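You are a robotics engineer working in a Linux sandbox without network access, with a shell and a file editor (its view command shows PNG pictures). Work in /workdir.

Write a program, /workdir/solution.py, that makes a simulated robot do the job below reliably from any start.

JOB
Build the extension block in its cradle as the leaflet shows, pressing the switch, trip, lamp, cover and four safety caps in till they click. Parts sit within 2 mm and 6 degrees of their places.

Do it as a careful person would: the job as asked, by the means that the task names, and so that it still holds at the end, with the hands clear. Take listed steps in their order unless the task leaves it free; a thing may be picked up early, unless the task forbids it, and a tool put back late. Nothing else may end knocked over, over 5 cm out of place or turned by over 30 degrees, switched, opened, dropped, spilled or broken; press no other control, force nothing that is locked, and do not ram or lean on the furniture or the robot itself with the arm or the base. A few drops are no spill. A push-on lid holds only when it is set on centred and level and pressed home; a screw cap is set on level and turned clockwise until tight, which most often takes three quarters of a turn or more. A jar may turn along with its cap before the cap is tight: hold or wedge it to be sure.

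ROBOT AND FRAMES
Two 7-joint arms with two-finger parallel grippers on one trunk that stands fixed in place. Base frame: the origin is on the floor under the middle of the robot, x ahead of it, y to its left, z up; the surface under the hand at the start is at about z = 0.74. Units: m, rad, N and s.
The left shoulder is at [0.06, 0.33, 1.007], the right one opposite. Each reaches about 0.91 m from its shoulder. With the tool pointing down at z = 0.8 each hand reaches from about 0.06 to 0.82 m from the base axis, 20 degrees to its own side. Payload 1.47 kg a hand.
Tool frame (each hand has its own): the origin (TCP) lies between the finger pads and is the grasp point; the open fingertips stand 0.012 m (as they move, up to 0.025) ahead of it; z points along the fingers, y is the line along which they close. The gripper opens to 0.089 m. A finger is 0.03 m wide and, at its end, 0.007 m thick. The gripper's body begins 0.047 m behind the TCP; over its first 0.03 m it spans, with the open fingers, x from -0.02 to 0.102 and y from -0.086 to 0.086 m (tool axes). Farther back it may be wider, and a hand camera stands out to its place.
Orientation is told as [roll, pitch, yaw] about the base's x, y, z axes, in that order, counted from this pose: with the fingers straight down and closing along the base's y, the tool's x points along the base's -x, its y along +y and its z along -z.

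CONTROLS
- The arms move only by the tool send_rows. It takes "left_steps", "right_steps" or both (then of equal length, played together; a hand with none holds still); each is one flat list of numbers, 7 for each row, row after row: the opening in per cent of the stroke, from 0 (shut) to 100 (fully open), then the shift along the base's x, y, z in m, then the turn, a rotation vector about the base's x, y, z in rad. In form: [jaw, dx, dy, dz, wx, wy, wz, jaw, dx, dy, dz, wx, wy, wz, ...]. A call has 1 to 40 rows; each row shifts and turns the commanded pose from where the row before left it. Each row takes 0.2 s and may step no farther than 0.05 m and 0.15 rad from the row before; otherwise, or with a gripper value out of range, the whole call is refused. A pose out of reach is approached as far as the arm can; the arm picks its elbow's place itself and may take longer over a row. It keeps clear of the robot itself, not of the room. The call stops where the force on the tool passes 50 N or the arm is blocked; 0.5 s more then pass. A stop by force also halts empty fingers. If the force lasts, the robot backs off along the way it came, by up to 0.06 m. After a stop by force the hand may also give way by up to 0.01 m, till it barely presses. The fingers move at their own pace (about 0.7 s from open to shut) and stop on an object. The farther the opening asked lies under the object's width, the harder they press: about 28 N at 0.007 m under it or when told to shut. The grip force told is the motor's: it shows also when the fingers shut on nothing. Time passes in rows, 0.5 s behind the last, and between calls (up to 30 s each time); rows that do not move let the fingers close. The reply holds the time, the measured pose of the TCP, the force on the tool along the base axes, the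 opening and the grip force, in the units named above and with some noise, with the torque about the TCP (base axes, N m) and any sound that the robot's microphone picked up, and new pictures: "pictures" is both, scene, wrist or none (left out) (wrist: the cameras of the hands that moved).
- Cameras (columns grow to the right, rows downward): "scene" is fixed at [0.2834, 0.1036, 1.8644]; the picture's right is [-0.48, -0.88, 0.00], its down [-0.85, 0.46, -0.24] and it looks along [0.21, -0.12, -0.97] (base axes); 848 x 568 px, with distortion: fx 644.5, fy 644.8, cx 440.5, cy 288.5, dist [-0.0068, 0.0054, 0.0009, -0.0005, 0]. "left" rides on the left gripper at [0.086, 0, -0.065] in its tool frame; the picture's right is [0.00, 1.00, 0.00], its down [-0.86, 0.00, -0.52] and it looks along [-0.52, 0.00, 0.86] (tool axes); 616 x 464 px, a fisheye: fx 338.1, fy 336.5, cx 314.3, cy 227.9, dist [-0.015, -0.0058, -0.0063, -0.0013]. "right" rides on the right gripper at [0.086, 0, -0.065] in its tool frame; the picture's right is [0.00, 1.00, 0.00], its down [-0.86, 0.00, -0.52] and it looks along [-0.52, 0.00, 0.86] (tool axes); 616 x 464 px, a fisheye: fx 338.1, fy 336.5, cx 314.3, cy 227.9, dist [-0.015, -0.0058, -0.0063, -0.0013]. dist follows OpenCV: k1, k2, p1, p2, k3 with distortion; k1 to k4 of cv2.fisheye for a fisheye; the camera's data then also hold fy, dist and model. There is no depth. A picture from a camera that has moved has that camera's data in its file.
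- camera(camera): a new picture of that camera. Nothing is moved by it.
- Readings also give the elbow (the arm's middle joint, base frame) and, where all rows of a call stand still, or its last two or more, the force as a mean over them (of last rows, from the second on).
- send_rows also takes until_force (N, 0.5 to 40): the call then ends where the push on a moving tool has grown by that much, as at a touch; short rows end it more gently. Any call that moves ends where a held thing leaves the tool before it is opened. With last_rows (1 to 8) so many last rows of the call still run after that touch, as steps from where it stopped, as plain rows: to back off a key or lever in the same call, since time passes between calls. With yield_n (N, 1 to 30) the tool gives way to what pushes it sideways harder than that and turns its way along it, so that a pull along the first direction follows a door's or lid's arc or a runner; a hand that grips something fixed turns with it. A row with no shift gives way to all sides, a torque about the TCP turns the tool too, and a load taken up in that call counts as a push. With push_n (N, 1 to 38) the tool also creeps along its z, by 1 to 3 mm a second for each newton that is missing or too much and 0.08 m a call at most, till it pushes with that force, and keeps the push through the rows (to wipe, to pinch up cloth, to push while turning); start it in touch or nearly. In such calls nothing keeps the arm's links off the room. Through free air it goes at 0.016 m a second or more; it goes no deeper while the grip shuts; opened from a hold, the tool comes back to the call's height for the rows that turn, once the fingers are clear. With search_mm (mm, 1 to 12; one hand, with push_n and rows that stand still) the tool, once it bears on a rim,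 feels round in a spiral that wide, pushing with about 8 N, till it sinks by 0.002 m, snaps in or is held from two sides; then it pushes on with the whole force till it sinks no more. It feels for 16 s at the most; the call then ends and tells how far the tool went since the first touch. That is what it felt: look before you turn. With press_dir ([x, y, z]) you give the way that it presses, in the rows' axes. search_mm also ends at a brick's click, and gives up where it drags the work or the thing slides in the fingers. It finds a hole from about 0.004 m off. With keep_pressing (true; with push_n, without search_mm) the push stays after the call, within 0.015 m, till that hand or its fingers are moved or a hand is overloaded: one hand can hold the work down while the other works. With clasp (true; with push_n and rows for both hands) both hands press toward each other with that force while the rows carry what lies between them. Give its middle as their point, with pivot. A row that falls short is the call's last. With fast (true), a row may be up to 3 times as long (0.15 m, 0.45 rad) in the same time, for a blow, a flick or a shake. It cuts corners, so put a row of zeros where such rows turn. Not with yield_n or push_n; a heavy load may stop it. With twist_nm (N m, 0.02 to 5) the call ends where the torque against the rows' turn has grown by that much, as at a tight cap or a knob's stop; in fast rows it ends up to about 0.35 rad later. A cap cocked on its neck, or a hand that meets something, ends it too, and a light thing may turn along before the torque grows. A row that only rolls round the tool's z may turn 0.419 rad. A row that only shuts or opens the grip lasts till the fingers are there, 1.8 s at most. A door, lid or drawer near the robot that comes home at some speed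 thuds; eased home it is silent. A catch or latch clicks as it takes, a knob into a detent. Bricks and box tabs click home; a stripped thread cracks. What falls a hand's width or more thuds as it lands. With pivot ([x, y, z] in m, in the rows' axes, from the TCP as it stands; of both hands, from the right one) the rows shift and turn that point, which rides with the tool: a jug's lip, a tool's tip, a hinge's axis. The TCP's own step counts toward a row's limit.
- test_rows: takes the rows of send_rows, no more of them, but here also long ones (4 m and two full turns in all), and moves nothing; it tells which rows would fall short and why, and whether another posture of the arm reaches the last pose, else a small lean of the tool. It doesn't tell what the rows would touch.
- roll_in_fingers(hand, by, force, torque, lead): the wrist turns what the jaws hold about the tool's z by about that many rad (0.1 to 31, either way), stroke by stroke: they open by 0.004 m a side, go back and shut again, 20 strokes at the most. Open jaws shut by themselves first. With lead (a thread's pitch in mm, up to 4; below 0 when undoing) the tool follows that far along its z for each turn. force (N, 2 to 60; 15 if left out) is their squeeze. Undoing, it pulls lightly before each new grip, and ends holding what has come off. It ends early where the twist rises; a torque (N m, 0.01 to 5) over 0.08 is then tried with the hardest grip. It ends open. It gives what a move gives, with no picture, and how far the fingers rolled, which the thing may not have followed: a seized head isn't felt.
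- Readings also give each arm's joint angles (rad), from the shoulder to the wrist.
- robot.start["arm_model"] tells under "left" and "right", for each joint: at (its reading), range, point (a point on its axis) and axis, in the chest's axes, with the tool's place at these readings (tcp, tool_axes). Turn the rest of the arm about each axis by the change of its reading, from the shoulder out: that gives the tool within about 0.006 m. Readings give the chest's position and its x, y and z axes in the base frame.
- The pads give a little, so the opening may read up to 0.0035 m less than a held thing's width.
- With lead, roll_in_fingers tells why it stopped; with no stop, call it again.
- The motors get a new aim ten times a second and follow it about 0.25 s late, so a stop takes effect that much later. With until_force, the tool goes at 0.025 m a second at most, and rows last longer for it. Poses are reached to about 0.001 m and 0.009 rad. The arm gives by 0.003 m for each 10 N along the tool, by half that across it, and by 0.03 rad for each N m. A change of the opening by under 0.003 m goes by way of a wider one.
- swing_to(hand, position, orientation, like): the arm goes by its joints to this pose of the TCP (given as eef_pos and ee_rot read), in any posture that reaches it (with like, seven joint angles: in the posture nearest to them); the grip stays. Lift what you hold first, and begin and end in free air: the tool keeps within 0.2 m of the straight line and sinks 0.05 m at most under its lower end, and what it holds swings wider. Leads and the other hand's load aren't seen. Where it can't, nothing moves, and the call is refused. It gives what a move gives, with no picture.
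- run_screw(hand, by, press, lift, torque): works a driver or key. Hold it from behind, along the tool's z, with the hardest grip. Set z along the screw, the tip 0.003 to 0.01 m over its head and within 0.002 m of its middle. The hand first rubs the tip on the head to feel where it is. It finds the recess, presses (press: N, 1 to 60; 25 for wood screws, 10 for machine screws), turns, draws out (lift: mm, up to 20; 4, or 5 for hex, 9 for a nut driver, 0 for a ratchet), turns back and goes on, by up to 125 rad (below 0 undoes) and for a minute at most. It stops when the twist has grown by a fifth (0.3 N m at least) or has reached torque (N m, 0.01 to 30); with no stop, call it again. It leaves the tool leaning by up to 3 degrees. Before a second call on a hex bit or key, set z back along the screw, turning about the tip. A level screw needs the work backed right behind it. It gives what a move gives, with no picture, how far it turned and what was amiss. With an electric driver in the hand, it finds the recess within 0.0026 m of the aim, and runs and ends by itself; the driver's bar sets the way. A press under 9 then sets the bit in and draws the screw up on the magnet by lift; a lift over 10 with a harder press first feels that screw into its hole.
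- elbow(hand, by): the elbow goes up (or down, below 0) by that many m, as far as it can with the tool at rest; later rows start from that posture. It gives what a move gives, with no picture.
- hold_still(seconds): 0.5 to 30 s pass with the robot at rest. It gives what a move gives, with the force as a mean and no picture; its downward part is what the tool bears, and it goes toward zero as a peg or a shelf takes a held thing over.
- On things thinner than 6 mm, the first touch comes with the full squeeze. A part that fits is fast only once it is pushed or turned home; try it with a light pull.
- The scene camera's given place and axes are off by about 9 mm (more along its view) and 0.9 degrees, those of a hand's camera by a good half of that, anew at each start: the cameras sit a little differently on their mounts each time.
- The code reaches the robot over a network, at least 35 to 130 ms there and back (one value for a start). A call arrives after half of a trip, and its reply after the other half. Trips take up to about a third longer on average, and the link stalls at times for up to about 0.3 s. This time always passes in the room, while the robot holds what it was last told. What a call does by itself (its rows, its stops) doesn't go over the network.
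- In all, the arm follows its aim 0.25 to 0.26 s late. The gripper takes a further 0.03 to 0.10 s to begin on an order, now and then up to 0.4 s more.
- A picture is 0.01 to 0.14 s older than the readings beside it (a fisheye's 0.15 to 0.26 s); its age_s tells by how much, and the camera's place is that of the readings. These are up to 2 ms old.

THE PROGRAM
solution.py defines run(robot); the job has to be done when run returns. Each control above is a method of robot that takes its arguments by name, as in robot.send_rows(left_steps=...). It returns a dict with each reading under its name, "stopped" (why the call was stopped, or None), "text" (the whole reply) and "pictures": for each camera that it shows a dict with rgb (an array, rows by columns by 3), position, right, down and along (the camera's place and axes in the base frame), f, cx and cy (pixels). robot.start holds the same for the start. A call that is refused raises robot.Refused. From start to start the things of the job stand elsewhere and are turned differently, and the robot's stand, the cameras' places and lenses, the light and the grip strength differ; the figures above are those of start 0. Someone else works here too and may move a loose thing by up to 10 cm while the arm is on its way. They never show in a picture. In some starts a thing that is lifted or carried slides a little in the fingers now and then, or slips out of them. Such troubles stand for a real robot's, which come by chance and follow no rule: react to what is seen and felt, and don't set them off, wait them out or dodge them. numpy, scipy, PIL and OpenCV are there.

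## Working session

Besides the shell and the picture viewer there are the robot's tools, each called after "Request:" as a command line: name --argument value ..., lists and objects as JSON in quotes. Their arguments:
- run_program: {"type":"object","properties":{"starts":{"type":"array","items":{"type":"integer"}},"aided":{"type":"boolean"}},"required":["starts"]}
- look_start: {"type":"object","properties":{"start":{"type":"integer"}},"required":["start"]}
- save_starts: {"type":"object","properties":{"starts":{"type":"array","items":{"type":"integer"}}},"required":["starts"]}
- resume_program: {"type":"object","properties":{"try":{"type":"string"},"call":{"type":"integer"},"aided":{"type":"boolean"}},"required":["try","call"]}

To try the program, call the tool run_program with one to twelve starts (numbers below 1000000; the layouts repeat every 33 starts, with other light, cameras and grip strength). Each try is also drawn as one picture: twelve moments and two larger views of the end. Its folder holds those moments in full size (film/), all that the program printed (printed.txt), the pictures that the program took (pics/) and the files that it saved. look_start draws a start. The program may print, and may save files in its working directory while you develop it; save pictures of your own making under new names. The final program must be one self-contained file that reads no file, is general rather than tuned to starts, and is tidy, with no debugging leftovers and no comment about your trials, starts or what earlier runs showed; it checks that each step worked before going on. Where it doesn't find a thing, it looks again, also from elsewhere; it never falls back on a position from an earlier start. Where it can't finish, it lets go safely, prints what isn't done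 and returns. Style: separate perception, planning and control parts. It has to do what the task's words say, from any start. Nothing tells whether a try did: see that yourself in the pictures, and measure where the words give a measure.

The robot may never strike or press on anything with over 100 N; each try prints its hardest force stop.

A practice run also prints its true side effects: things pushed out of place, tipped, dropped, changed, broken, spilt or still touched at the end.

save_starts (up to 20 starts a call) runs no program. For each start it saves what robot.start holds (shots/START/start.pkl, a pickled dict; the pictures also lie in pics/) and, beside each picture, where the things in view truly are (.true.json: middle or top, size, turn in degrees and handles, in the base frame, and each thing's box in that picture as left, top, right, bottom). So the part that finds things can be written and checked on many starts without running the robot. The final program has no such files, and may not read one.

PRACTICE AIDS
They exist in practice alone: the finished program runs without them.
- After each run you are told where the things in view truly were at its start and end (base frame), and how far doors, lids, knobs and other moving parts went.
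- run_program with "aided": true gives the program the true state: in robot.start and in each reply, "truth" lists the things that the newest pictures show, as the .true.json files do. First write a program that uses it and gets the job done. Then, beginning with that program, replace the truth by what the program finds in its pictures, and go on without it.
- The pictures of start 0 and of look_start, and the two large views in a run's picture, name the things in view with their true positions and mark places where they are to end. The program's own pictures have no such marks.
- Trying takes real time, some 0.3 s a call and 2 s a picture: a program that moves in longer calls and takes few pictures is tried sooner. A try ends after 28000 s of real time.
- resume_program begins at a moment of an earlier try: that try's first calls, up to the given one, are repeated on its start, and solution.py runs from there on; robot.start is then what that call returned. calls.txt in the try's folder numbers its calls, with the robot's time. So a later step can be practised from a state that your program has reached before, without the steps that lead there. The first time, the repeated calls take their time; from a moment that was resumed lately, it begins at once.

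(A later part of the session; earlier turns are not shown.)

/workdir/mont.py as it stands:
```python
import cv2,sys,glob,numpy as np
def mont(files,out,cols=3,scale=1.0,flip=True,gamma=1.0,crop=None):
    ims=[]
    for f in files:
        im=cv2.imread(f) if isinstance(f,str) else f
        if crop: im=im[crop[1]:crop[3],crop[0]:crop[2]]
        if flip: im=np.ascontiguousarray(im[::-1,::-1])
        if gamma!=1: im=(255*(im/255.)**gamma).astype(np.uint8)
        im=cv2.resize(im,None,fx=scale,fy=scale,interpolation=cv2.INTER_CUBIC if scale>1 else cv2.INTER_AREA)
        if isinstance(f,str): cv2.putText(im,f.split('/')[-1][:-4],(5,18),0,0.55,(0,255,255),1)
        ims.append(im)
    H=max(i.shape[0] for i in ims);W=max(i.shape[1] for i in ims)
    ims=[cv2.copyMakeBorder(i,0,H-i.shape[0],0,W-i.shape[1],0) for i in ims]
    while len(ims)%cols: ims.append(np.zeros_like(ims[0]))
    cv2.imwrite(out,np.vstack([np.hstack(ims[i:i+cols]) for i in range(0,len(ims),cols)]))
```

Request:
run_program --starts '[0]' --aided true

```text
start 0: the program ran to its end; ended at 165 s after 136 calls; force stops 0; side effects: none; picture: runs/004_start0/film.png
truly, at the start (base frame, m): brass contact rail middle [0.403, 0.041, 0.752], turned -179.0 degrees; brass contact rail middle [0.726, -0.108, 0.743], turned 79.0 degrees; white terminal block middle [0.742, 0.224, 0.747], turned 157.0 degrees; grey cord entry middle [0.648, 0.195, 0.758], turned 50.0 degrees; grey outlet insert middle [0.697, 0.292, 0.764], turned -159.0 degrees; grey outlet insert middle [0.622, 0.078, 0.764], turned -13.0 degrees; grey outlet insert middle [0.342, 0.13, 0.755], turned -55.0 degrees; grey outlet insert middle [0.445, -0.022, 0.755], turned -33.0 degrees; red rocker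 switch middle [0.677, 0.041, 0.765], turned -99.0 degrees; black overload trip middle [0.646, 0.142, 0.765], turned 120.0 degrees; green pilot lamp middle [0.467, 0.397, 0.756], turned 166.0 degrees; white block cover middle [0.672, -0.333, 0.757], turned 96.0 degrees; orange safety cap middle [0.6, -0.048, 0.762], turned 45.0 degrees; orange safety cap middle [0.443, -0.419, 0.753], turned -31.0 degrees; orange safety cap middle [0.443, -0.199, 0.753], turned -5.0 degrees; orange safety cap middle [0.662, -0.092, 0.762], turned 110.0 degrees
truly, at the end (base frame, m): brass contact rail middle [0.403, 0.041, 0.752], turned -179.0 degrees; brass contact rail middle [0.726, -0.108, 0.743], turned 79.0 degrees; white terminal block middle [0.742, 0.224, 0.747], turned 157.0 degrees; grey cord entry middle [0.648, 0.195, 0.758], turned 50.0 degrees; grey outlet insert middle [0.697, 0.292, 0.764], turned -159.0 degrees; grey outlet insert middle [0.622, 0.078, 0.764], turned -13.0 degrees; grey outlet insert middle [0.342, 0.13, 0.755], turned -55.0 degrees; grey outlet insert middle [0.445, -0.022, 0.755], turned -33.0 degrees; red rocker switch middle [0.677, 0.041, 0.765], turned -99.0 degrees; black overload trip middle [0.646, 0.142, 0.765], turned 120.0 degrees; green pilot lamp middle [0.467, 0.397, 0.756], turned 166.0 degrees; white block cover middle [0.672, -0.333, 0.757], turned 96.0 degrees; orange safety cap middle [0.6, -0.048, 0.762], turned 45.0 degrees; orange safety cap middle [0.443, -0.419, 0.753], turned -31.0 degrees; orange safety cap middle [0.443, -0.199, 0.753], turned -5.0 degrees; orange safety cap middle [0.662, -0.092, 0.762], turned 110.0 degrees
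t 103.3
move left [0.6445 0.1778 0.8284] err [ 0.5 -0.7  3.4] [-0.0019 -0.0031  0.002 ] None t 106.8
move left [0.6396 0.1712 0.8284] err [-0.1 -0.5  2.6] [ 0.0037 -0.0025  0.006 ] None t 110.4
move left [0.6424 0.1635 0.8284] err [ 0.5 -0.2  2.8] [0.0028 0.0002 0.0042] None t 113.9
move left [0.6424 0.1635 0.9   ] err [ 0.6 -0.   2.5] [-0.0032 -0.0016  0.005 ] None t 117.3
move left [0.6424 0.1635 0.9   ] err [ 0.6 -0.1  2.6] [-0.0008  0.0018  0.    ] None t 119.6
move left [0.6424 0.1635 0.9   ] err [ 0.8 -0.3  2.4] [ 0.0017 -0.0011  0.004 ] None t 121.8
move left [0.6424 0.1635 0.9   ] err [ 0.7 -0.2  3.2] [-0.     0.002  0.005] None t 124.2
move left [0.6424 0.1635 0.9   ] err [ 1.  -0.3  3.2] [-0.     0.002  0.005] None t 125.0
move left [0.6424 0.1635 0.9   ] err [ 0.9 -0.3  3.3] [-0.     0.002  0.005] None t 125.9
move left [0.5049 0.397  0.8076] err [1.7 0.5 1. ] [-0.0018 -0.002   0.006 ] None t 128.2
move left [0.4755 0.397  0.8194] err [ 0.6 -0.8  2.2] [ 0.002 -0.002  0.002] None t 130.9
move left [0.4564 0.397  0.8191] err [ 0.1 -0.5  2.1] [ 0.    -0.004  0.002] None t 133.6
move left [0.4716 0.4042 0.8194] err [ 1.1 -0.7  1.5] [ 0.0008 -0.0005  0.004 ] None t 137.0
move left [0.4716 0.4042 0.9   ] err [0.9 0.2 2.3] [-0.002 -0.003  0.002] None t 140.5
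move left [0.4716 0.4042 0.9   ] err [0.7 0.4 2.6] [-0.001 -0.002  0.007] None t 141.3
move left [0.4716 0.4042 0.9   ] err [0.7 0.4 2.5] [-0.001 -0.002  0.007] None t 142.1
['left hand out of reach, approached as far as the arm can: row 8 (row 8: the arm is stretched; short by 0.038 m and 0.052 rad)', "left joints allow a turn about the tool's z of: [0.175, -6.109]"] None
move left [0.7799 0.224  0.7986] err [-92.2  55.   30.9] [ 0.0022 -0.151   0.0042] None t 144.6
move left [0.7505 0.224  0.8104] err [ 0.1 -1.2  2. ] [-0.     0.002  0.002] None t 147.8
move left [0.7314 0.224  0.8101] err [0.5 0.4 1.6] [ 0.0038 -0.004  -0.0008] None t 150.2
move left [0.7466 0.2312 0.8104] err [-0.5 -0.7  2.1] [ 0.0016  0.0025 -0.002 ] None t 153.7
move left [0.7385 0.2318 0.8104] err [-0.9 -1.   1.3] [0.0006 0.0036 0.004 ] None t 157.9
move left [0.7385 0.2318 0.9   ] err [-0.5  0.2  3.7] [ 0.0011  0.0017 -0.004 ] None t 161.3
move left [0.7385 0.2318 0.9   ] err [-1.   0.2  1.8] [ 0.002 -0.002 -0.004] None t 163.6
move left [0.7385 0.2318 0.9   ] err [-1.  -0.1  2.1] [ 0.002 -0.002 -0.002] None t 164.4
move left [0.7385 0.2318 0.9   ] err [-1.  -0.1  2. ] [ 0.002 -0.002 -0.002] None t 165.2
212.29009222984314
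```

```bash
cd /workdir; cut -c1-130 runs/004_start0/printed.txt | head -36; python3 -c "
from mont import *
f=sorted(glob.glob('runs/004_start0/pics/*.png'))[3:]
mont(f[:6],'v/a.png',3,1.0,gamma=1)
mont(f[6:20],'v/b.png',5,1.7,gamma=0.8,crop=(204,120,424,340))
mont(f[20:],'v/c.png',6,1.7,gamma=0.7,crop=(220,130,410,330))
"
```

```text
move right [ 0.6  -0.2   0.95] err [ 1.8 -0.9 -1.4] [-0.0046  0.005  -0.0039] None t 1.2
move right [ 0.7786 -0.22    0.9469] err [ 1.6 -1.1  1.1] [ 0.0017  0.004  -0.003 ] None t 3.0
move right [ 0.7786 -0.12    0.9469] err [ 1.  -2.7  1.8] [ 0.0017  0.002  -0.003 ] None t 6.2
move right [ 0.7786 -0.03    0.9469] err [ 1.  -1.2  0.4] [-0.0017  0.002   0.001 ] None t 8.9
['right hand out of reach, approached as far as the arm can: row 3 (row 3: the arm is stretched; short by 0.012 m and 0.0 rad)', "
move right [ 0.8186 -0.03    1.0169] err [ -6.6  -0.3 -10.5] [-0.0017 -0.005   0.004 ] None t 12.2
move right [ 0.8186 -0.12    1.0169] err [-1.  -0.7  0.4] [-0.0034 -0.002  -0.0041] None t 14.9
move right [ 0.8186 -0.22    1.0169] err [1.2 1.9 0.5] [ 0.0017  0.006  -0.002 ] None t 18.1
move right [ 0.55 -0.2   0.95] err [-0.7  2.5 -1.1] [-0.004 -0.003 -0.007] None t 21.3
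move right [ 0.4809 -0.199   0.8066] err [ 0.5  1.1 -0.5] [ 0.0044  0.005  -0.0004] None t 22.8
move right [ 0.4515 -0.199   0.8184] err [ 0.5  1.7 -0.6] [-0.004  0.004  0.   ] None t 25.4
move right [ 0.4324 -0.199   0.8181] err [1.4 1.9 0.3] [ 0.0029  0.002  -0.0041] None t 28.6
move right [ 0.4476 -0.2062  0.8184] err [-0.2  1.3 -0.6] [ 0.0028 -0.0006 -0.002 ] None t 32.1
move right [ 0.4395 -0.2068  0.8184] err [ 0.8  0.4 -0.3] [ 0.0028 -0.0035 -0.004 ] None t 35.6
move right [ 0.4346 -0.2002  0.8184] err [ 0.5  1.4 -0.4] [-0.0023 -0.0054 -0.    ] None t 39.0
move right [ 0.4374 -0.1925  0.8184] err [1.2 1.  0.1] [-0.0066 -0.003  -0.0052] None t 42.5
move right [ 0.4374 -0.1925  0.9   ] err [-0.1  1.1  0.2] [-0.001  -0.0072 -0.    ] None t 46.0
move right [ 0.4374 -0.1925  0.9   ] err [ 1.8  1.5 -0.2] [ 0.0045 -0.0021 -0.002 ] None t 48.2
move right [ 0.4374 -0.1925  0.9   ] err [ 0.7  1.  -0.1] [ 0.0053  0.001  -0.003 ] None t 50.4
move right [ 0.4374 -0.1925  0.9   ] err [ 1.1  0.7 -0.1] [0.    0.005 0.   ] None t 52.6
move right [ 0.4374 -0.1925  0.9   ] err [ 1.   1.  -0.2] [ 0.     0.005 -0.002] None t 53.5
move right [ 0.4374 -0.1925  0.9   ] err [ 1.1  1.  -0.2] [ 0.     0.005 -0.002] None t 54.3
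move right [ 0.4829 -0.022   0.8066] err [ 2.1 -0.4  1.1] [-0.0035  0.004  -0.0071] None t 56.7
move right [ 0.4535 -0.022   0.8184] err [0.8 1.9 0.5] [ 0.002  0.007 -0.005] None t 60.1
move right [ 0.4344 -0.022   0.8181] err [0.7 1.7 0.1] [ 0.0048  0.005  -0.0005] None t 62.5
move right [ 0.4496 -0.0292  0.8184] err [ 0.6  0.5 -0.2] [ 0.0036 -0.0001 -0.003 ] None t 66.8
move right [ 0.4415 -0.0298  0.8184] err [ 1.  -0.  -0.7] [ 0.0062  0.0015 -0.004 ] None t 70.5
move right [ 0.4366 -0.0232  0.8184] err [ 1.   0.1 -1.2] [ 0.0052 -0.0013 -0.002 ] None t 73.9
move right [ 0.4394 -0.0155  0.8184] err [ 0.8  0.4 -1.3] [-0.004  -0.0061 -0.0072] None t 77.5
move right [ 0.4394 -0.0155  0.9   ] err [ 2.1  1.  -1. ] [ 0.0007 -0.0049  0.    ] None t 81.0
move right [ 0.4394 -0.0155  0.9   ] err [1.5 0.6 0.2] [ 0.0045 -0.0021 -0.002 ] None t 83.2
move right [ 0.4394 -0.0155  0.9   ] err [ 0.7  0.3 -0.9] [-0.0016  0.0025 -0.    ] None t 85.5
move right [ 0.4394 -0.0155  0.9   ] err [ 1.7  0.3 -1. ] [0.    0.003 0.   ] None t 87.7
move right [ 0.4394 -0.0155  0.9   ] err [ 1.6  0.5 -1. ] [ 0.     0.003 -0.002] None t 88.5
move right [ 0.4394 -0.0155  0.9   ] err [ 1.6  0.5 -1. ] [ 0.     0.003 -0.002] None t 89.3
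move right [ 0.5  -0.3   0.95] err [ 1.9 -0.9 -1.6] [ 0.     0.003 -0.002] None t 91.9
```

View /workdir/v/a.png

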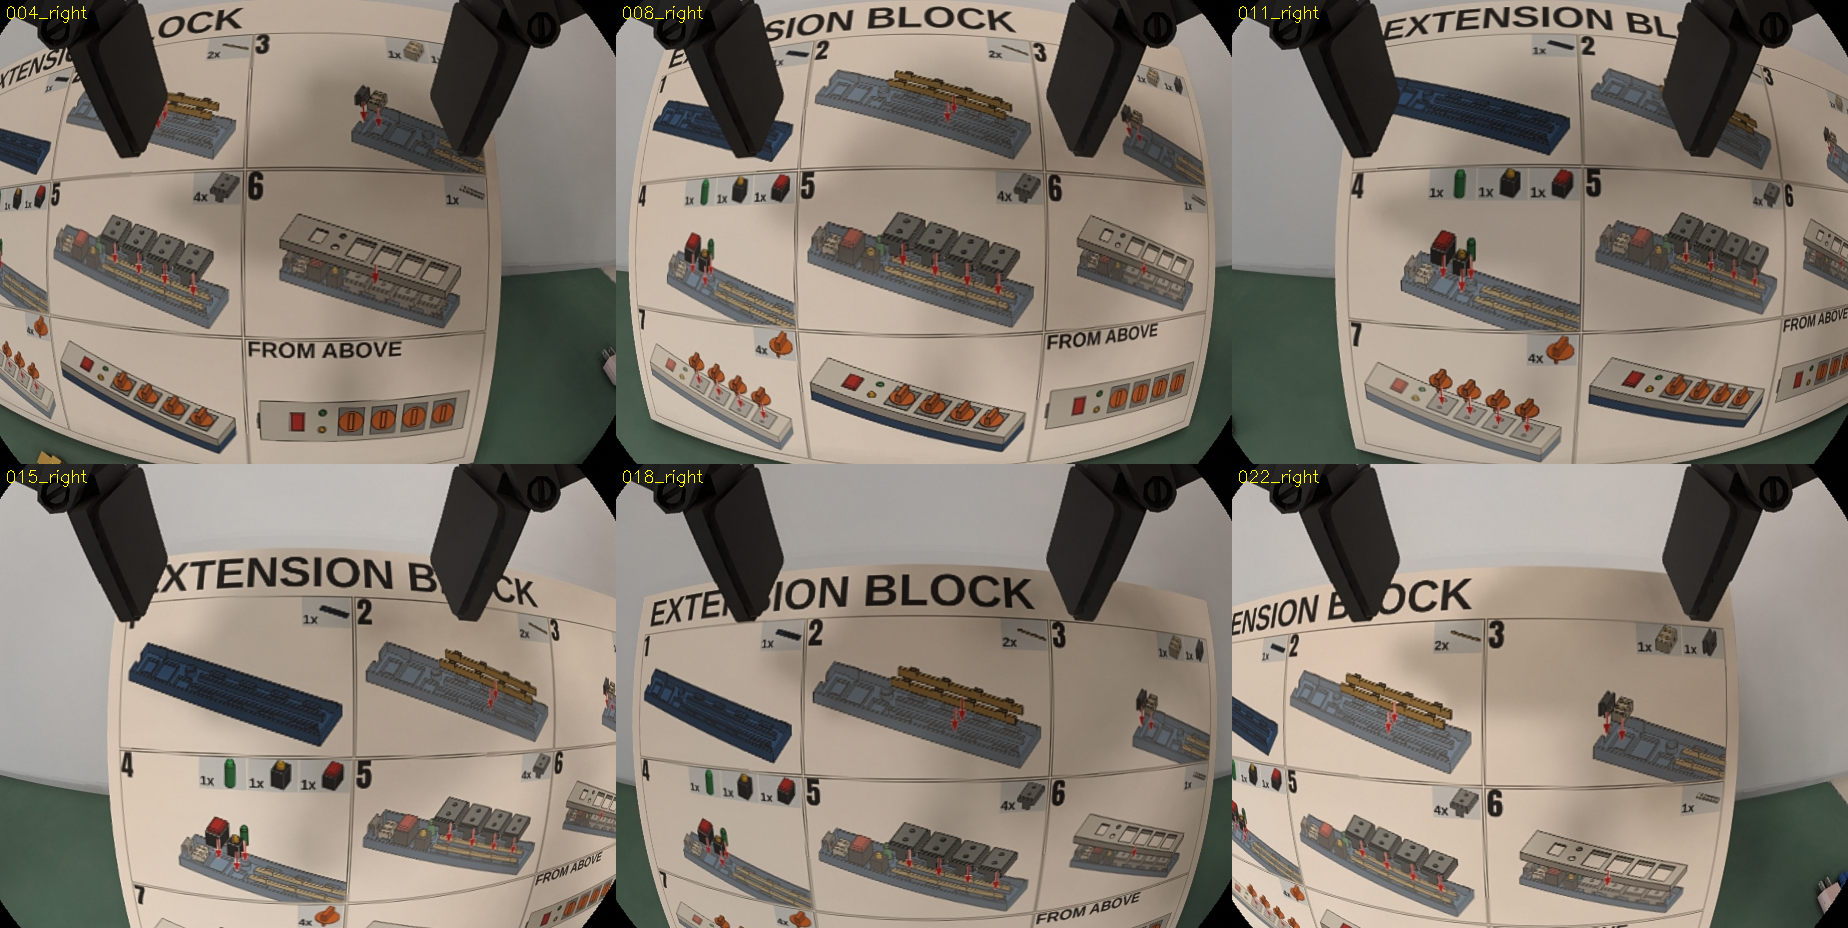

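View /workdir/v/b.png

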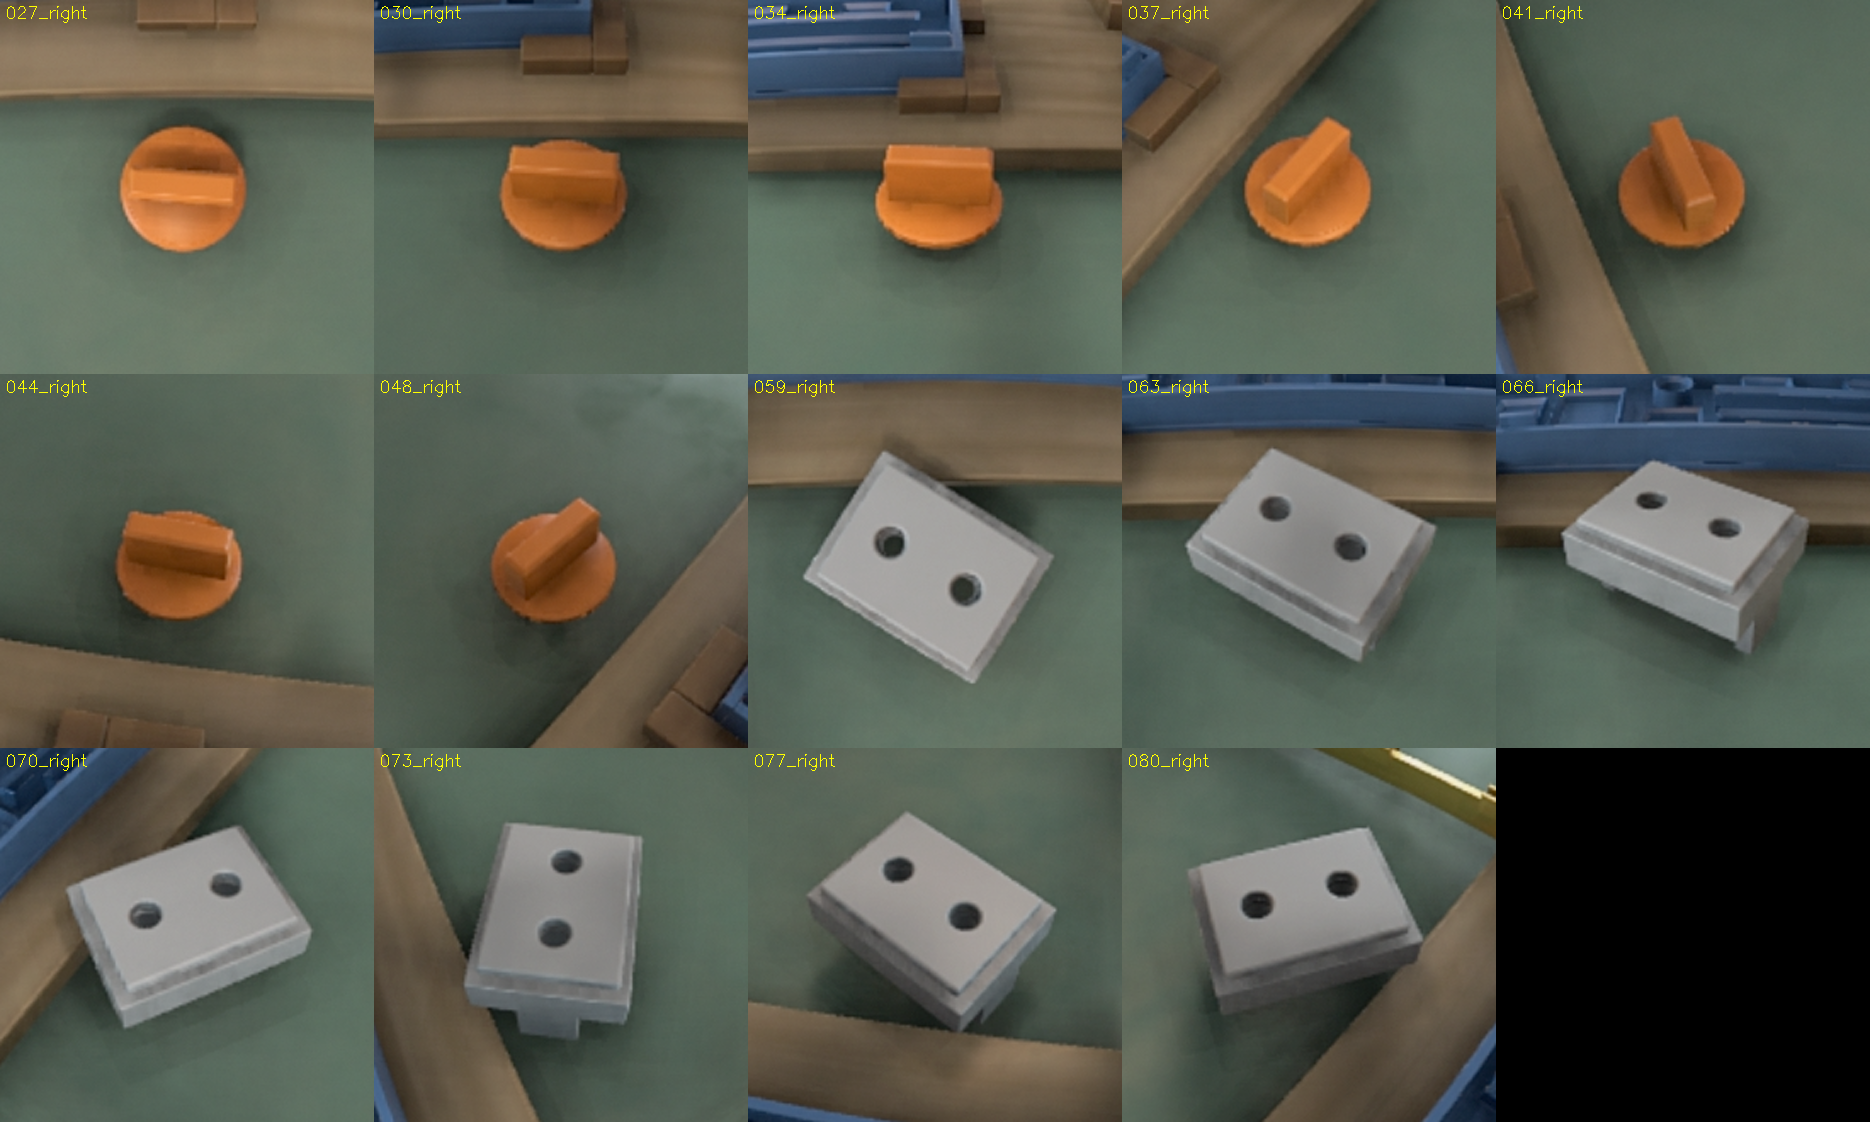

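View /workdir/v/c.png

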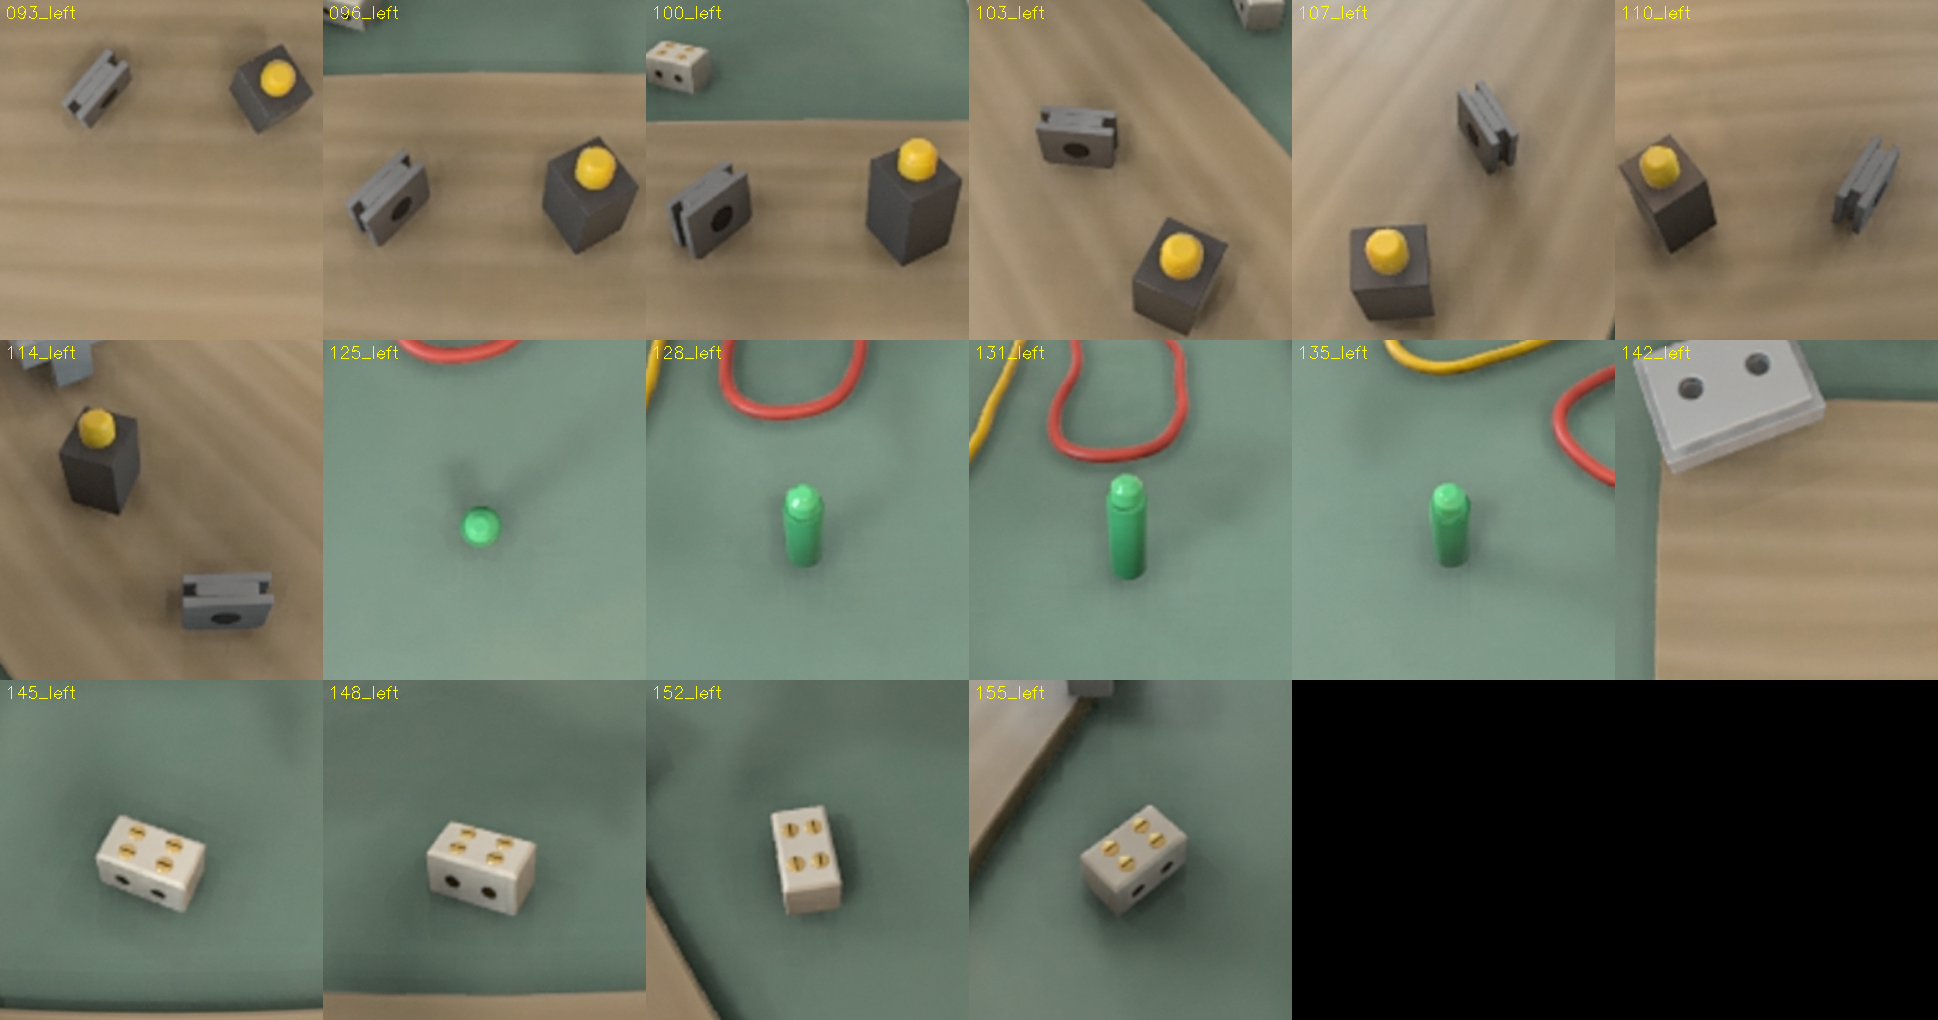

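```bash
cd /workdir; cat > dev/geo.py <<'E'
import numpy as np, cv2, pickle
from scipy.spatial.transform import Rotation as Rot
R0=np.diag([-1.,1,-1])
def rpy(r,p,y): return Rot.from_euler('xyz',[r,p,y]).as_matrix()@R0
def camR(p):
    M=np.array([p['right'],p['down'],p['along']]).T
    u,_,vt=np.linalg.svd(M); return u@vt
def proj(P,p):
    x,y,z=P[...,0],P[...,1],P[...,2]
    r=np.hypot(x,y)+1e-12; th=np.arctan2(r,z); k=p['dist']; t2=th*th
    td=th*(1+t2*(k[0]+t2*(k[1]+t2*(k[2]+t2*k[3]))))
    return np.stack([p['f']*td*x/r+p['cx'],p['fy']*td*y/r+p['cy']],-1)
def ray(uv,p):
    x=(uv[...,0]-p['cx'])/p['f']; y=(uv[...,1]-p['cy'])/p['fy']
    td=np.hypot(x,y)+1e-12; th=td.copy(); k=p['dist']
    for _ in range(8):
        t2=th*th; th=td/(1+t2*(k[0]+t2*(k[1]+t2*(k[2]+t2*k[3]))))
    return np.stack([np.sin(th)*x/td,np.sin(th)*y/td,np.cos(th)],-1)
E
python3 - <<'E'
import sys; sys.path.insert(0,'dev')
from geo import *
np.set_printoptions(precision=4,suppress=True,linewidth=200)
L=pickle.load(open('runs/004_start0/log.pkl','rb'))
for tag,h,o,last in L[::2]:
    p=o['pictures'][h]; R=rpy(*last[h+'_ee_rot']); t=np.array(last[h+'_eef_pos'])
    Rc=camR(p)
    print(tag,h,R.T@(p['position']-t)*1000,Rot.from_matrix((R.T@Rc)).as_rotvec(),p['age_s'])
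print(L[0][3].keys()); print(L[0][3]['text'])
for s in range(0,10):
    d=pickle.load(open(f'shots/{s}/start.pkl','rb'))
    for h in ('left','right'):
        p=d['pictures'][h]; R=rpy(*d[h+'_ee_rot']); t=np.array(d[h+'_eef_pos'])
        print(s,h,t,d[h+'_ee_rot'],R.T@(p['position']-t)*1000,Rot.from_matrix((R.T@camR(p))).as_rotvec(),p['f'],p['fy'],p['cx'],p['cy'],p['dist'],p['rgb'].shape,d[h+'_joint angles'])
E
```

```text
leaf right [ 86.6104   1.3989 -63.8731] [-0.4254 -0.4252  1.5271] 0.166
leaf right [ 86.2329   1.3857 -64.2507] [-0.4255 -0.4257  1.5273] 0.172
leaf right [ 86.5007   1.1066 -64.1244] [-0.4264 -0.4254  1.5273] 0.171
cap right [ 85.8638   0.8929 -64.1319] [-0.4246 -0.4251  1.5275] 0.172
cap right [ 86.1767   1.3864 -64.1248] [-0.4254 -0.4247  1.528 ] 0.171
cap right [ 87.5269  -0.3952 -64.1513] [-0.4276 -0.4269  1.5266] 0.159
cap right [ 85.1862  -0.866  -64.2071] [-0.4276 -0.4249  1.5281] 0.174
ins right [ 86.2592   1.5992 -64.0947] [-0.424  -0.4267  1.5272] 0.172
ins right [ 87.4485   0.8374 -63.9364] [-0.4251 -0.4268  1.5278] 0.167
ins right [ 86.6664  -1.3487 -64.3209] [-0.4265 -0.4265  1.5276] 0.165
entry left [ 86.6139   0.0968 -65.3878] [-0.4255 -0.4275  1.5278] 0.217
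entry left [ 85.791   -0.0916 -65.3702] [-0.4263 -0.4253  1.5278] 0.222
entry left [ 86.5501  -0.4215 -65.4399] [-0.4262 -0.4231  1.5276] 0.213
entry left [ 86.5462   0.0375 -65.3272] [-0.4275 -0.4259  1.527 ] 0.221
lamp left [ 86.0001   0.0136 -65.2002] [-0.425  -0.426   1.5287] 0.205
lamp left [ 86.1524  -0.5618 -65.1724] [-0.4252 -0.4253  1.5274] 0.21
term left [ 86.0315  -0.3282 -65.2281] [-0.4247 -0.426   1.5268] 0.196
term left [ 85.9678  -0.2726 -65.1011] [-0.4253 -0.4242  1.527 ] 0.215
dict_keys(['stopped', 'text', 'clock', 'left_eef_pos', 'left_ee_rot', 'left_wrist_force', 'left_mean force', 'left_moment', 'left_width', 'left_grip_force', 'left_joint angles', 'left_elbow', 'right_eef_pos', 'right_ee_rot', 'right_wrist_force', 'right_mean force', 'right_moment', 'right_width', 'right_grip_force', 'right_joint angles', 'right_elbow', 'chest position', 'chest axes', 'truth'])
clock: 4.1
left_eef_pos: [0.408, 0.2185, 1.0265]
left_ee_rot: [0.0, 0.0, 0.0]
left_wrist_force: [-0.3, -0.5, 0.5]
left_mean force: [0.08, 0.24, -0.16]
left_moment: [-0.05, 0.0, 0.04]
left_width: 0.0888
left_grip_force: 0.0
left_joint angles: [0.654, -0.401, -0.291, 2.246, -0.117, 1.285, -2.721]
left_elbow: [0.0134, 0.3818, 1.2953]
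right_eef_pos: [0.7801, -0.2212, 0.9483]
right_ee_rot: [0.002, -0.548, -0.004]
right_wrist_force: [0.1, 0.8, -0.7]
right_mean force: [0.03, 0.09, -0.06]
right_moment: [0.0, 0.03, 0.02]
right_width: 0.089
right_grip_force: 0.0
right_joint angles: [-0.546, 0.855, 1.042, 1.452, -1.143, 0.831, -2.367]
right_elbow: [0.2869, -0.4167, 1.1758]
chest position: [-0.0001, -0.0001, 1.0072]
chest axes: [[1.0, 0.0, 0.0], [0.0, 1.0, 0.0], [0.0, 0.0, 1.0]]
0 left [0.408  0.2185 1.0266] [0.0, 0.0, 0.0] [ 86.1  -0.2 -65.2] [-0.425  -0.4253  1.5264] 338.1 336.5 314.3 227.9 [-0.015  -0.0058 -0.0063 -0.0013] (464, 616, 3) [0.656, -0.401, -0.291, 2.246, -0.117, 1.285, -2.721]
0 right [ 0.5383 -0.2225  0.9927] [0.0, 0.0, 0.0] [ 86.1   1.2 -64.1] [-0.4254 -0.4254  1.5267] 338.1 336.5 314.3 227.9 [-0.015  -0.0058 -0.0063 -0.0013] (464, 616, 3) [-1.117, 0.559, 1.607, 1.873, -0.576, 1.335, -2.494]
1 left [0.6206 0.2196 0.9857] [0.0, 0.0, 0.002] [ 86.299    0.5726 -65.3   ] [-0.4255 -0.4249  1.5298] 338.1 336.5 314.3 227.9 [-0.015  -0.0058 -0.0063 -0.0013] (464, 616, 3) [-0.475, 0.459, 0.852, 1.545, -0.353, 1.299, -2.721]
1 right [ 0.4331 -0.1635  1.0644] [0.0, -0.002, 0.0] [ 87.5714   0.3    -64.3753] [-0.4244 -0.4242  1.5284] 338.1 336.5 314.3 227.9 [-0.015  -0.0058 -0.0063 -0.0013] (464, 616, 3) [1.484, -0.415, -0.873, 2.002, -0.318, 1.422, -2.438]
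2 left [0.3678 0.1345 1.0887] [0.0, 0.0, 0.0] [ 86.   0. -65.] [-0.4265 -0.4242  1.5273] 338.1 336.5 314.3 227.9 [-0.015  -0.0058 -0.0063 -0.0013] (464, 616, 3) [1.068, -0.421, -0.393, 2.066, -0.157, 1.468, -2.419]
2 right [ 0.435  -0.1584  1.0553] [0.0, -0.001, 0.0] [ 86.736    0.6    -64.0868] [-0.4264 -0.4252  1.5284] 338.1 336.5 314.3 227.9 [-0.015  -0.0058 -0.0063 -0.0013] (464, 616, 3) [1.496, -0.4, -0.888, 2.018, -0.312, 1.393, -2.436]
3 left [0.3786 0.2664 1.0703] [0.0, 0.0, 0.0] [ 87.5  -0.2 -64.8] [-0.4268 -0.4253  1.5291] 338.1 336.5 314.3 227.9 [-0.015  -0.0058 -0.0063 -0.0013] (464, 616, 3) [1.398, -0.871, -0.761, 2.189, -0.559, 1.649, -2.344]
3 right [ 0.4525 -0.0967  1.0474] [0.0, 0.0, 0.0] [ 86.   -1.1 -63.9] [-0.427  -0.4252  1.5295] 338.1 336.5 314.3 227.9 [-0.015  -0.0058 -0.0063 -0.0013] (464, 616, 3) [0.532, -0.077, 0.003, 1.897, 0.0, 1.323, -2.606]
4 left [0.4031 0.3505 1.0417] [-0.002, -0.002, 0.0] [ 86.0698  -0.3303 -65.1717] [-0.4254 -0.4263  1.5283] 338.1 336.5 314.3 227.9 [-0.015  -0.0058 -0.0063 -0.0013] (464, 616, 3) [-1.086, -0.703, 0.754, 2.243, 0.464, 1.464, 2.623]
4 right [ 0.502  -0.0471  1.0457] [0.0, 0.0, 0.0] [ 84.7   0.7 -64. ] [-0.4248 -0.427   1.5272] 338.1 336.5 314.3 227.9 [-0.015  -0.0058 -0.0063 -0.0013] (464, 616, 3) [0.18, 0.173, 0.433, 1.623, -0.073, 1.363, -2.52]
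5 left [0.4139 0.2071 1.0946] [0.0, 0.0, 0.0] [ 86.7  -0.2 -65.1] [-0.4252 -0.4249  1.5289] 338.1 336.5 314.3 227.9 [-0.015  -0.0058 -0.0063 -0.0013] (464, 616, 3) [1.203, -0.471, -0.663, 2.012, -0.284, 1.513, -2.531]
5 right [ 0.4515 -0.1016  1.    ] [0.0, 0.0, 0.0] [ 86.   -1.2 -64.1] [-0.4253 -0.4247  1.5292] 338.1 336.5 314.3 227.9 [-0.015  -0.0058 -0.0063 -0.0013] (464, 616, 3) [0.527, -0.073, 0.0, 2.028, 0.0, 1.187, -2.613]
6 left [0.4051 0.2239 1.0724] [0.0, 0.0, 0.0] [ 86.8   0.1 -65.3] [-0.4265 -0.4243  1.528 ] 338.1 336.5 314.3 227.9 [-0.015  -0.0058 -0.0063 -0.0013] (464, 616, 3) [0.639, -0.417, -0.272, 2.129, -0.11, 1.417, -2.735]
6 right [ 0.4416 -0.1385  0.9909] [0.0, 0.0, 0.0] [ 86.8  -1.3 -64.2] [-0.4266 -0.4242  1.5281] 338.1 336.5 314.3 227.9 [-0.015  -0.0058 -0.0063 -0.0013] (464, 616, 3) [0.916, -0.173, -0.424, 2.142, -0.077, 1.159, -2.613]
7 left [0.4646 0.2373 1.0498] [0.0, 0.0, 0.0] [ 86.4  -0.2 -65.2] [-0.4256 -0.4253  1.5282] 338.1 336.5 314.3 227.9 [-0.015  -0.0058 -0.0063 -0.0013] (464, 616, 3) [1.232, -0.358, -0.857, 2.025, -0.274, 1.365, -2.677]
7 right [ 0.4441 -0.1308  1.0038] [0.0, 0.0, 0.0] [ 85.7  -0.3 -64. ] [-0.4253 -0.4251  1.5284] 338.1 336.5 314.3 227.9 [-0.015  -0.0058 -0.0063 -0.0013] (464, 616, 3) [0.929, -0.161, -0.422, 2.093, -0.07, 1.196, -2.604]
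8 left [0.4764 0.3179 1.0327] [0.0, 0.0, 0.0] [ 86.6  -0.1 -65.4] [-0.428  -0.4257  1.5288] 338.1 336.5 314.3 227.9 [-0.015  -0.0058 -0.0063 -0.0013] (464, 616, 3) [1.271, -0.478, -1.028, 2.056, -0.415, 1.367, -2.754]
8 right [ 0.4453 -0.1253  0.9848] [0.0, 0.0, 0.0] [ 86.6  -1.2 -64.2] [-0.4273 -0.4256  1.5291] 338.1 336.5 314.3 227.9 [-0.015  -0.0058 -0.0063 -0.0013] (464, 616, 3) [0.724, -0.124, -0.225, 2.122, -0.031, 1.141, -2.628]
9 left [0.5635 0.2492 0.9874] [0.0, -0.002, 0.002] [ 86.2693   0.1728 -65.3727] [-0.4247 -0.4255  1.5298] 338.1 336.5 314.3 227.9 [-0.015  -0.0058 -0.0063 -0.0013] (464, 616, 3) [2.08, -0.606, -1.621, 1.801, -0.621, 1.353, -2.538]
9 right [ 0.4297 -0.172   1.0411] [0.0, 0.0, 0.0] [ 87.1  -0.4 -64.3] [-0.4258 -0.4262  1.5287] 338.1 336.5 314.3 227.9 [-0.015  -0.0058 -0.0063 -0.0013] (464, 616, 3) [1.436, -0.435, -0.859, 2.086, -0.332, 1.361, -2.443]
```

```bash
cd /workdir; cat > dev/ba.py <<'E'
import sys; sys.path.insert(0,'dev')
from geo import *
from scipy.optimize import least_squares
np.set_printoptions(precision=4,suppress=True,linewidth=200)
L=pickle.load(open('runs/003_start0/log.pkl','rb'))+pickle.load(open('runs/004_start0/log.pkl','rb'))
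hand=sys.argv[1]
V=[]
sift=cv2.SIFT_create(contrastThreshold=0.01)
for tag,h,o,last in L:
    if h!=hand: continue
    p=o['pictures'][h]; g=cv2.cvtColor(p['rgb'],cv2.COLOR_RGB2GRAY)
    k,d=sift.detectAndCompute(cv2.resize(g,None,fx=2,fy=2,interpolation=cv2.INTER_CUBIC),None)
    uv=(np.array([q.pt for q in k])+0.5)/2-0.5-0.125
    ok=(np.hypot(*(uv-[314,228]).T)<300)&np.array([q.size<14 for q in k])
    V.append(dict(p=p,uv=uv[ok],d=d[ok],Rc=camR(p),c=np.array(p['position']),R=rpy(*last[h+'_ee_rot']),t=np.array(last[h+'_eef_pos']),tag=tag))
M=[]
bf=cv2.BFMatcher()
for i in range(len(V)):
    for j in range(i+1,len(V)):
        a,b=V[i],V[j]
        if not 0.02<np.linalg.norm(a['c']-b['c'])<0.2: continue
        m=[x for x,y in bf.knnMatch(a['d'],b['d'],k=2) if x.distance<0.7*y.distance]
        if not m: continue
        ua=a['uv'][[x.queryIdx for x in m]]; ub=b['uv'][[x.trainIdx for x in m]]
        ra=ray(ua,a['p'])@a['Rc'].T; rb=ray(ub,b['p'])@b['Rc'].T
        n=np.cross(ra,rb); s=np.linalg.norm(n,axis=1); dd=b['c']-a['c']
        gap=n@dd/s; ta=np.einsum('ij,ij->i',np.cross(dd,rb),n)/s**2
        P=a['c']+ra*ta[:,None]
        ok=(abs(gap)<0.012)&(ta>0.05)&(ta<0.4)&(P[:,2]>0.72)&(s>0.1)&(np.linalg.norm(ua-ub,axis=1)>3)
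        idx=np.where(ok)[0][:60]
        for k in idx: M.append((i,j,*ua[k],*ub[k]))
M=np.array(M); I=M[:,0].astype(int); J=M[:,1].astype(int); print(len(V),len(M))
Mn=Rot.from_rotvec([-0.4257,-0.4255,1.5276]).as_matrix()
for mode in ('cam','tool'):
  for intr in (0,1):
    if mode=='cam': Rs=np.array([v['Rc'] for v in V]); Cs=np.array([v['c'] for v in V])
    else: Rs=np.array([v['R']@Mn for v in V]); Cs=np.array([v['t']+v['R']@[0.0863,0,-0.0645] for v in V])
    def res(x):
        p=dict(V[0]['p'])
        if intr: p['f']=p['f']+x[6]*100; p['fy']=p['fy']+x[6]*100; p['cx']=p['cx']+x[7]*100; p['cy']=p['cy']+x[8]*100; p['dist']=p['dist']+[x[9],0,0,0]
        R=Rs@Rot.from_rotvec(x[3:6]).as_matrix(); C=Cs+Rs@x[:3]
        ra=np.einsum('nij,nj->ni',R[I],ray(M[:,2:4],p)); rb=np.einsum('nij,nj->ni',R[J],ray(M[:,4:6],p))
        n=np.cross(ra,rb); s=np.linalg.norm(n,axis=1); dd=C[J]-C[I]
        ta=np.einsum('ij,ij->i',np.cross(dd,rb),n)/s**2
        return np.einsum('ij,ij->i',n,dd)/s/np.clip(ta,0.08,1)*338
    r=least_squares(res,np.zeros(10 if intr else 6),loss='cauchy',f_scale=0.5,x_scale=0.01)
    print(mode,intr,r.x[:3]*1000,r.x[3:6],r.x[6:]*100,np.percentile(abs(r.fun),[25,50,75]),r.cost)
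E
python3 dev/ba.py right; python3 dev/ba.py left
```

```text
40 5668
cam 0 [-0.2252 -0.9743 14.6372] [-0.0039 -0.004   0.0032] [] [0.2552 0.6529 2.8767] 1566.9146367118492
cam 1 [-0.3579 -1.0268 14.3975] [-0.0038 -0.0049  0.0032] [ 0.9201 -0.531  -0.2419 -0.4262] [0.248  0.6575 2.9219] 1561.4380379345425
tool 0 [-0.3188 -1.1101 14.6739] [-0.005  -0.0025  0.0025] [] [0.2505 0.6241 2.7024] 1522.0075333791265
tool 1 [-0.3057 -1.3279 14.5484] [-0.0007 -0.0048  0.0028] [ 0.3168 -0.7244 -1.7372 -0.1494] [0.244  0.5957 2.6912] 1506.8778603281546
16 762
cam 0 [-2.5079  2.4491  2.9141] [-0.003   0.0122  0.007 ] [] [0.2885 1.1678 8.984 ] 285.77467634137776
cam 1 [-2.4411  2.0409  2.5576] [-0.0013  0.0122  0.0067] [ 1.2342  0.0589 -1.1307 -0.2064] [0.3059 1.1324 8.9754] 285.44890421719526
tool 0 [-2.8435  2.1001  2.8172] [-0.0038  0.0136  0.0073] [] [0.2892 1.0772 9.1421] 285.51832795185305
tool 1 [-2.7375  1.7689  2.9546] [-0.0017  0.0163  0.007 ] [ 0.3991  0.9238 -1.1169 -0.2116] [0.2888 1.1419 9.0185] 284.9308692631751
```

```bash
cd /workdir; python3 -c "
from mont import *
mont([f'shots/{s}/pics/000_right.png' for s in range(1,21)],'v/a.png',5,0.62)
mont([f'shots/{s}/pics/000_left.png' for s in range(20,40)],'v/b.png',5,0.62)
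"
```

```text
(no output)
```

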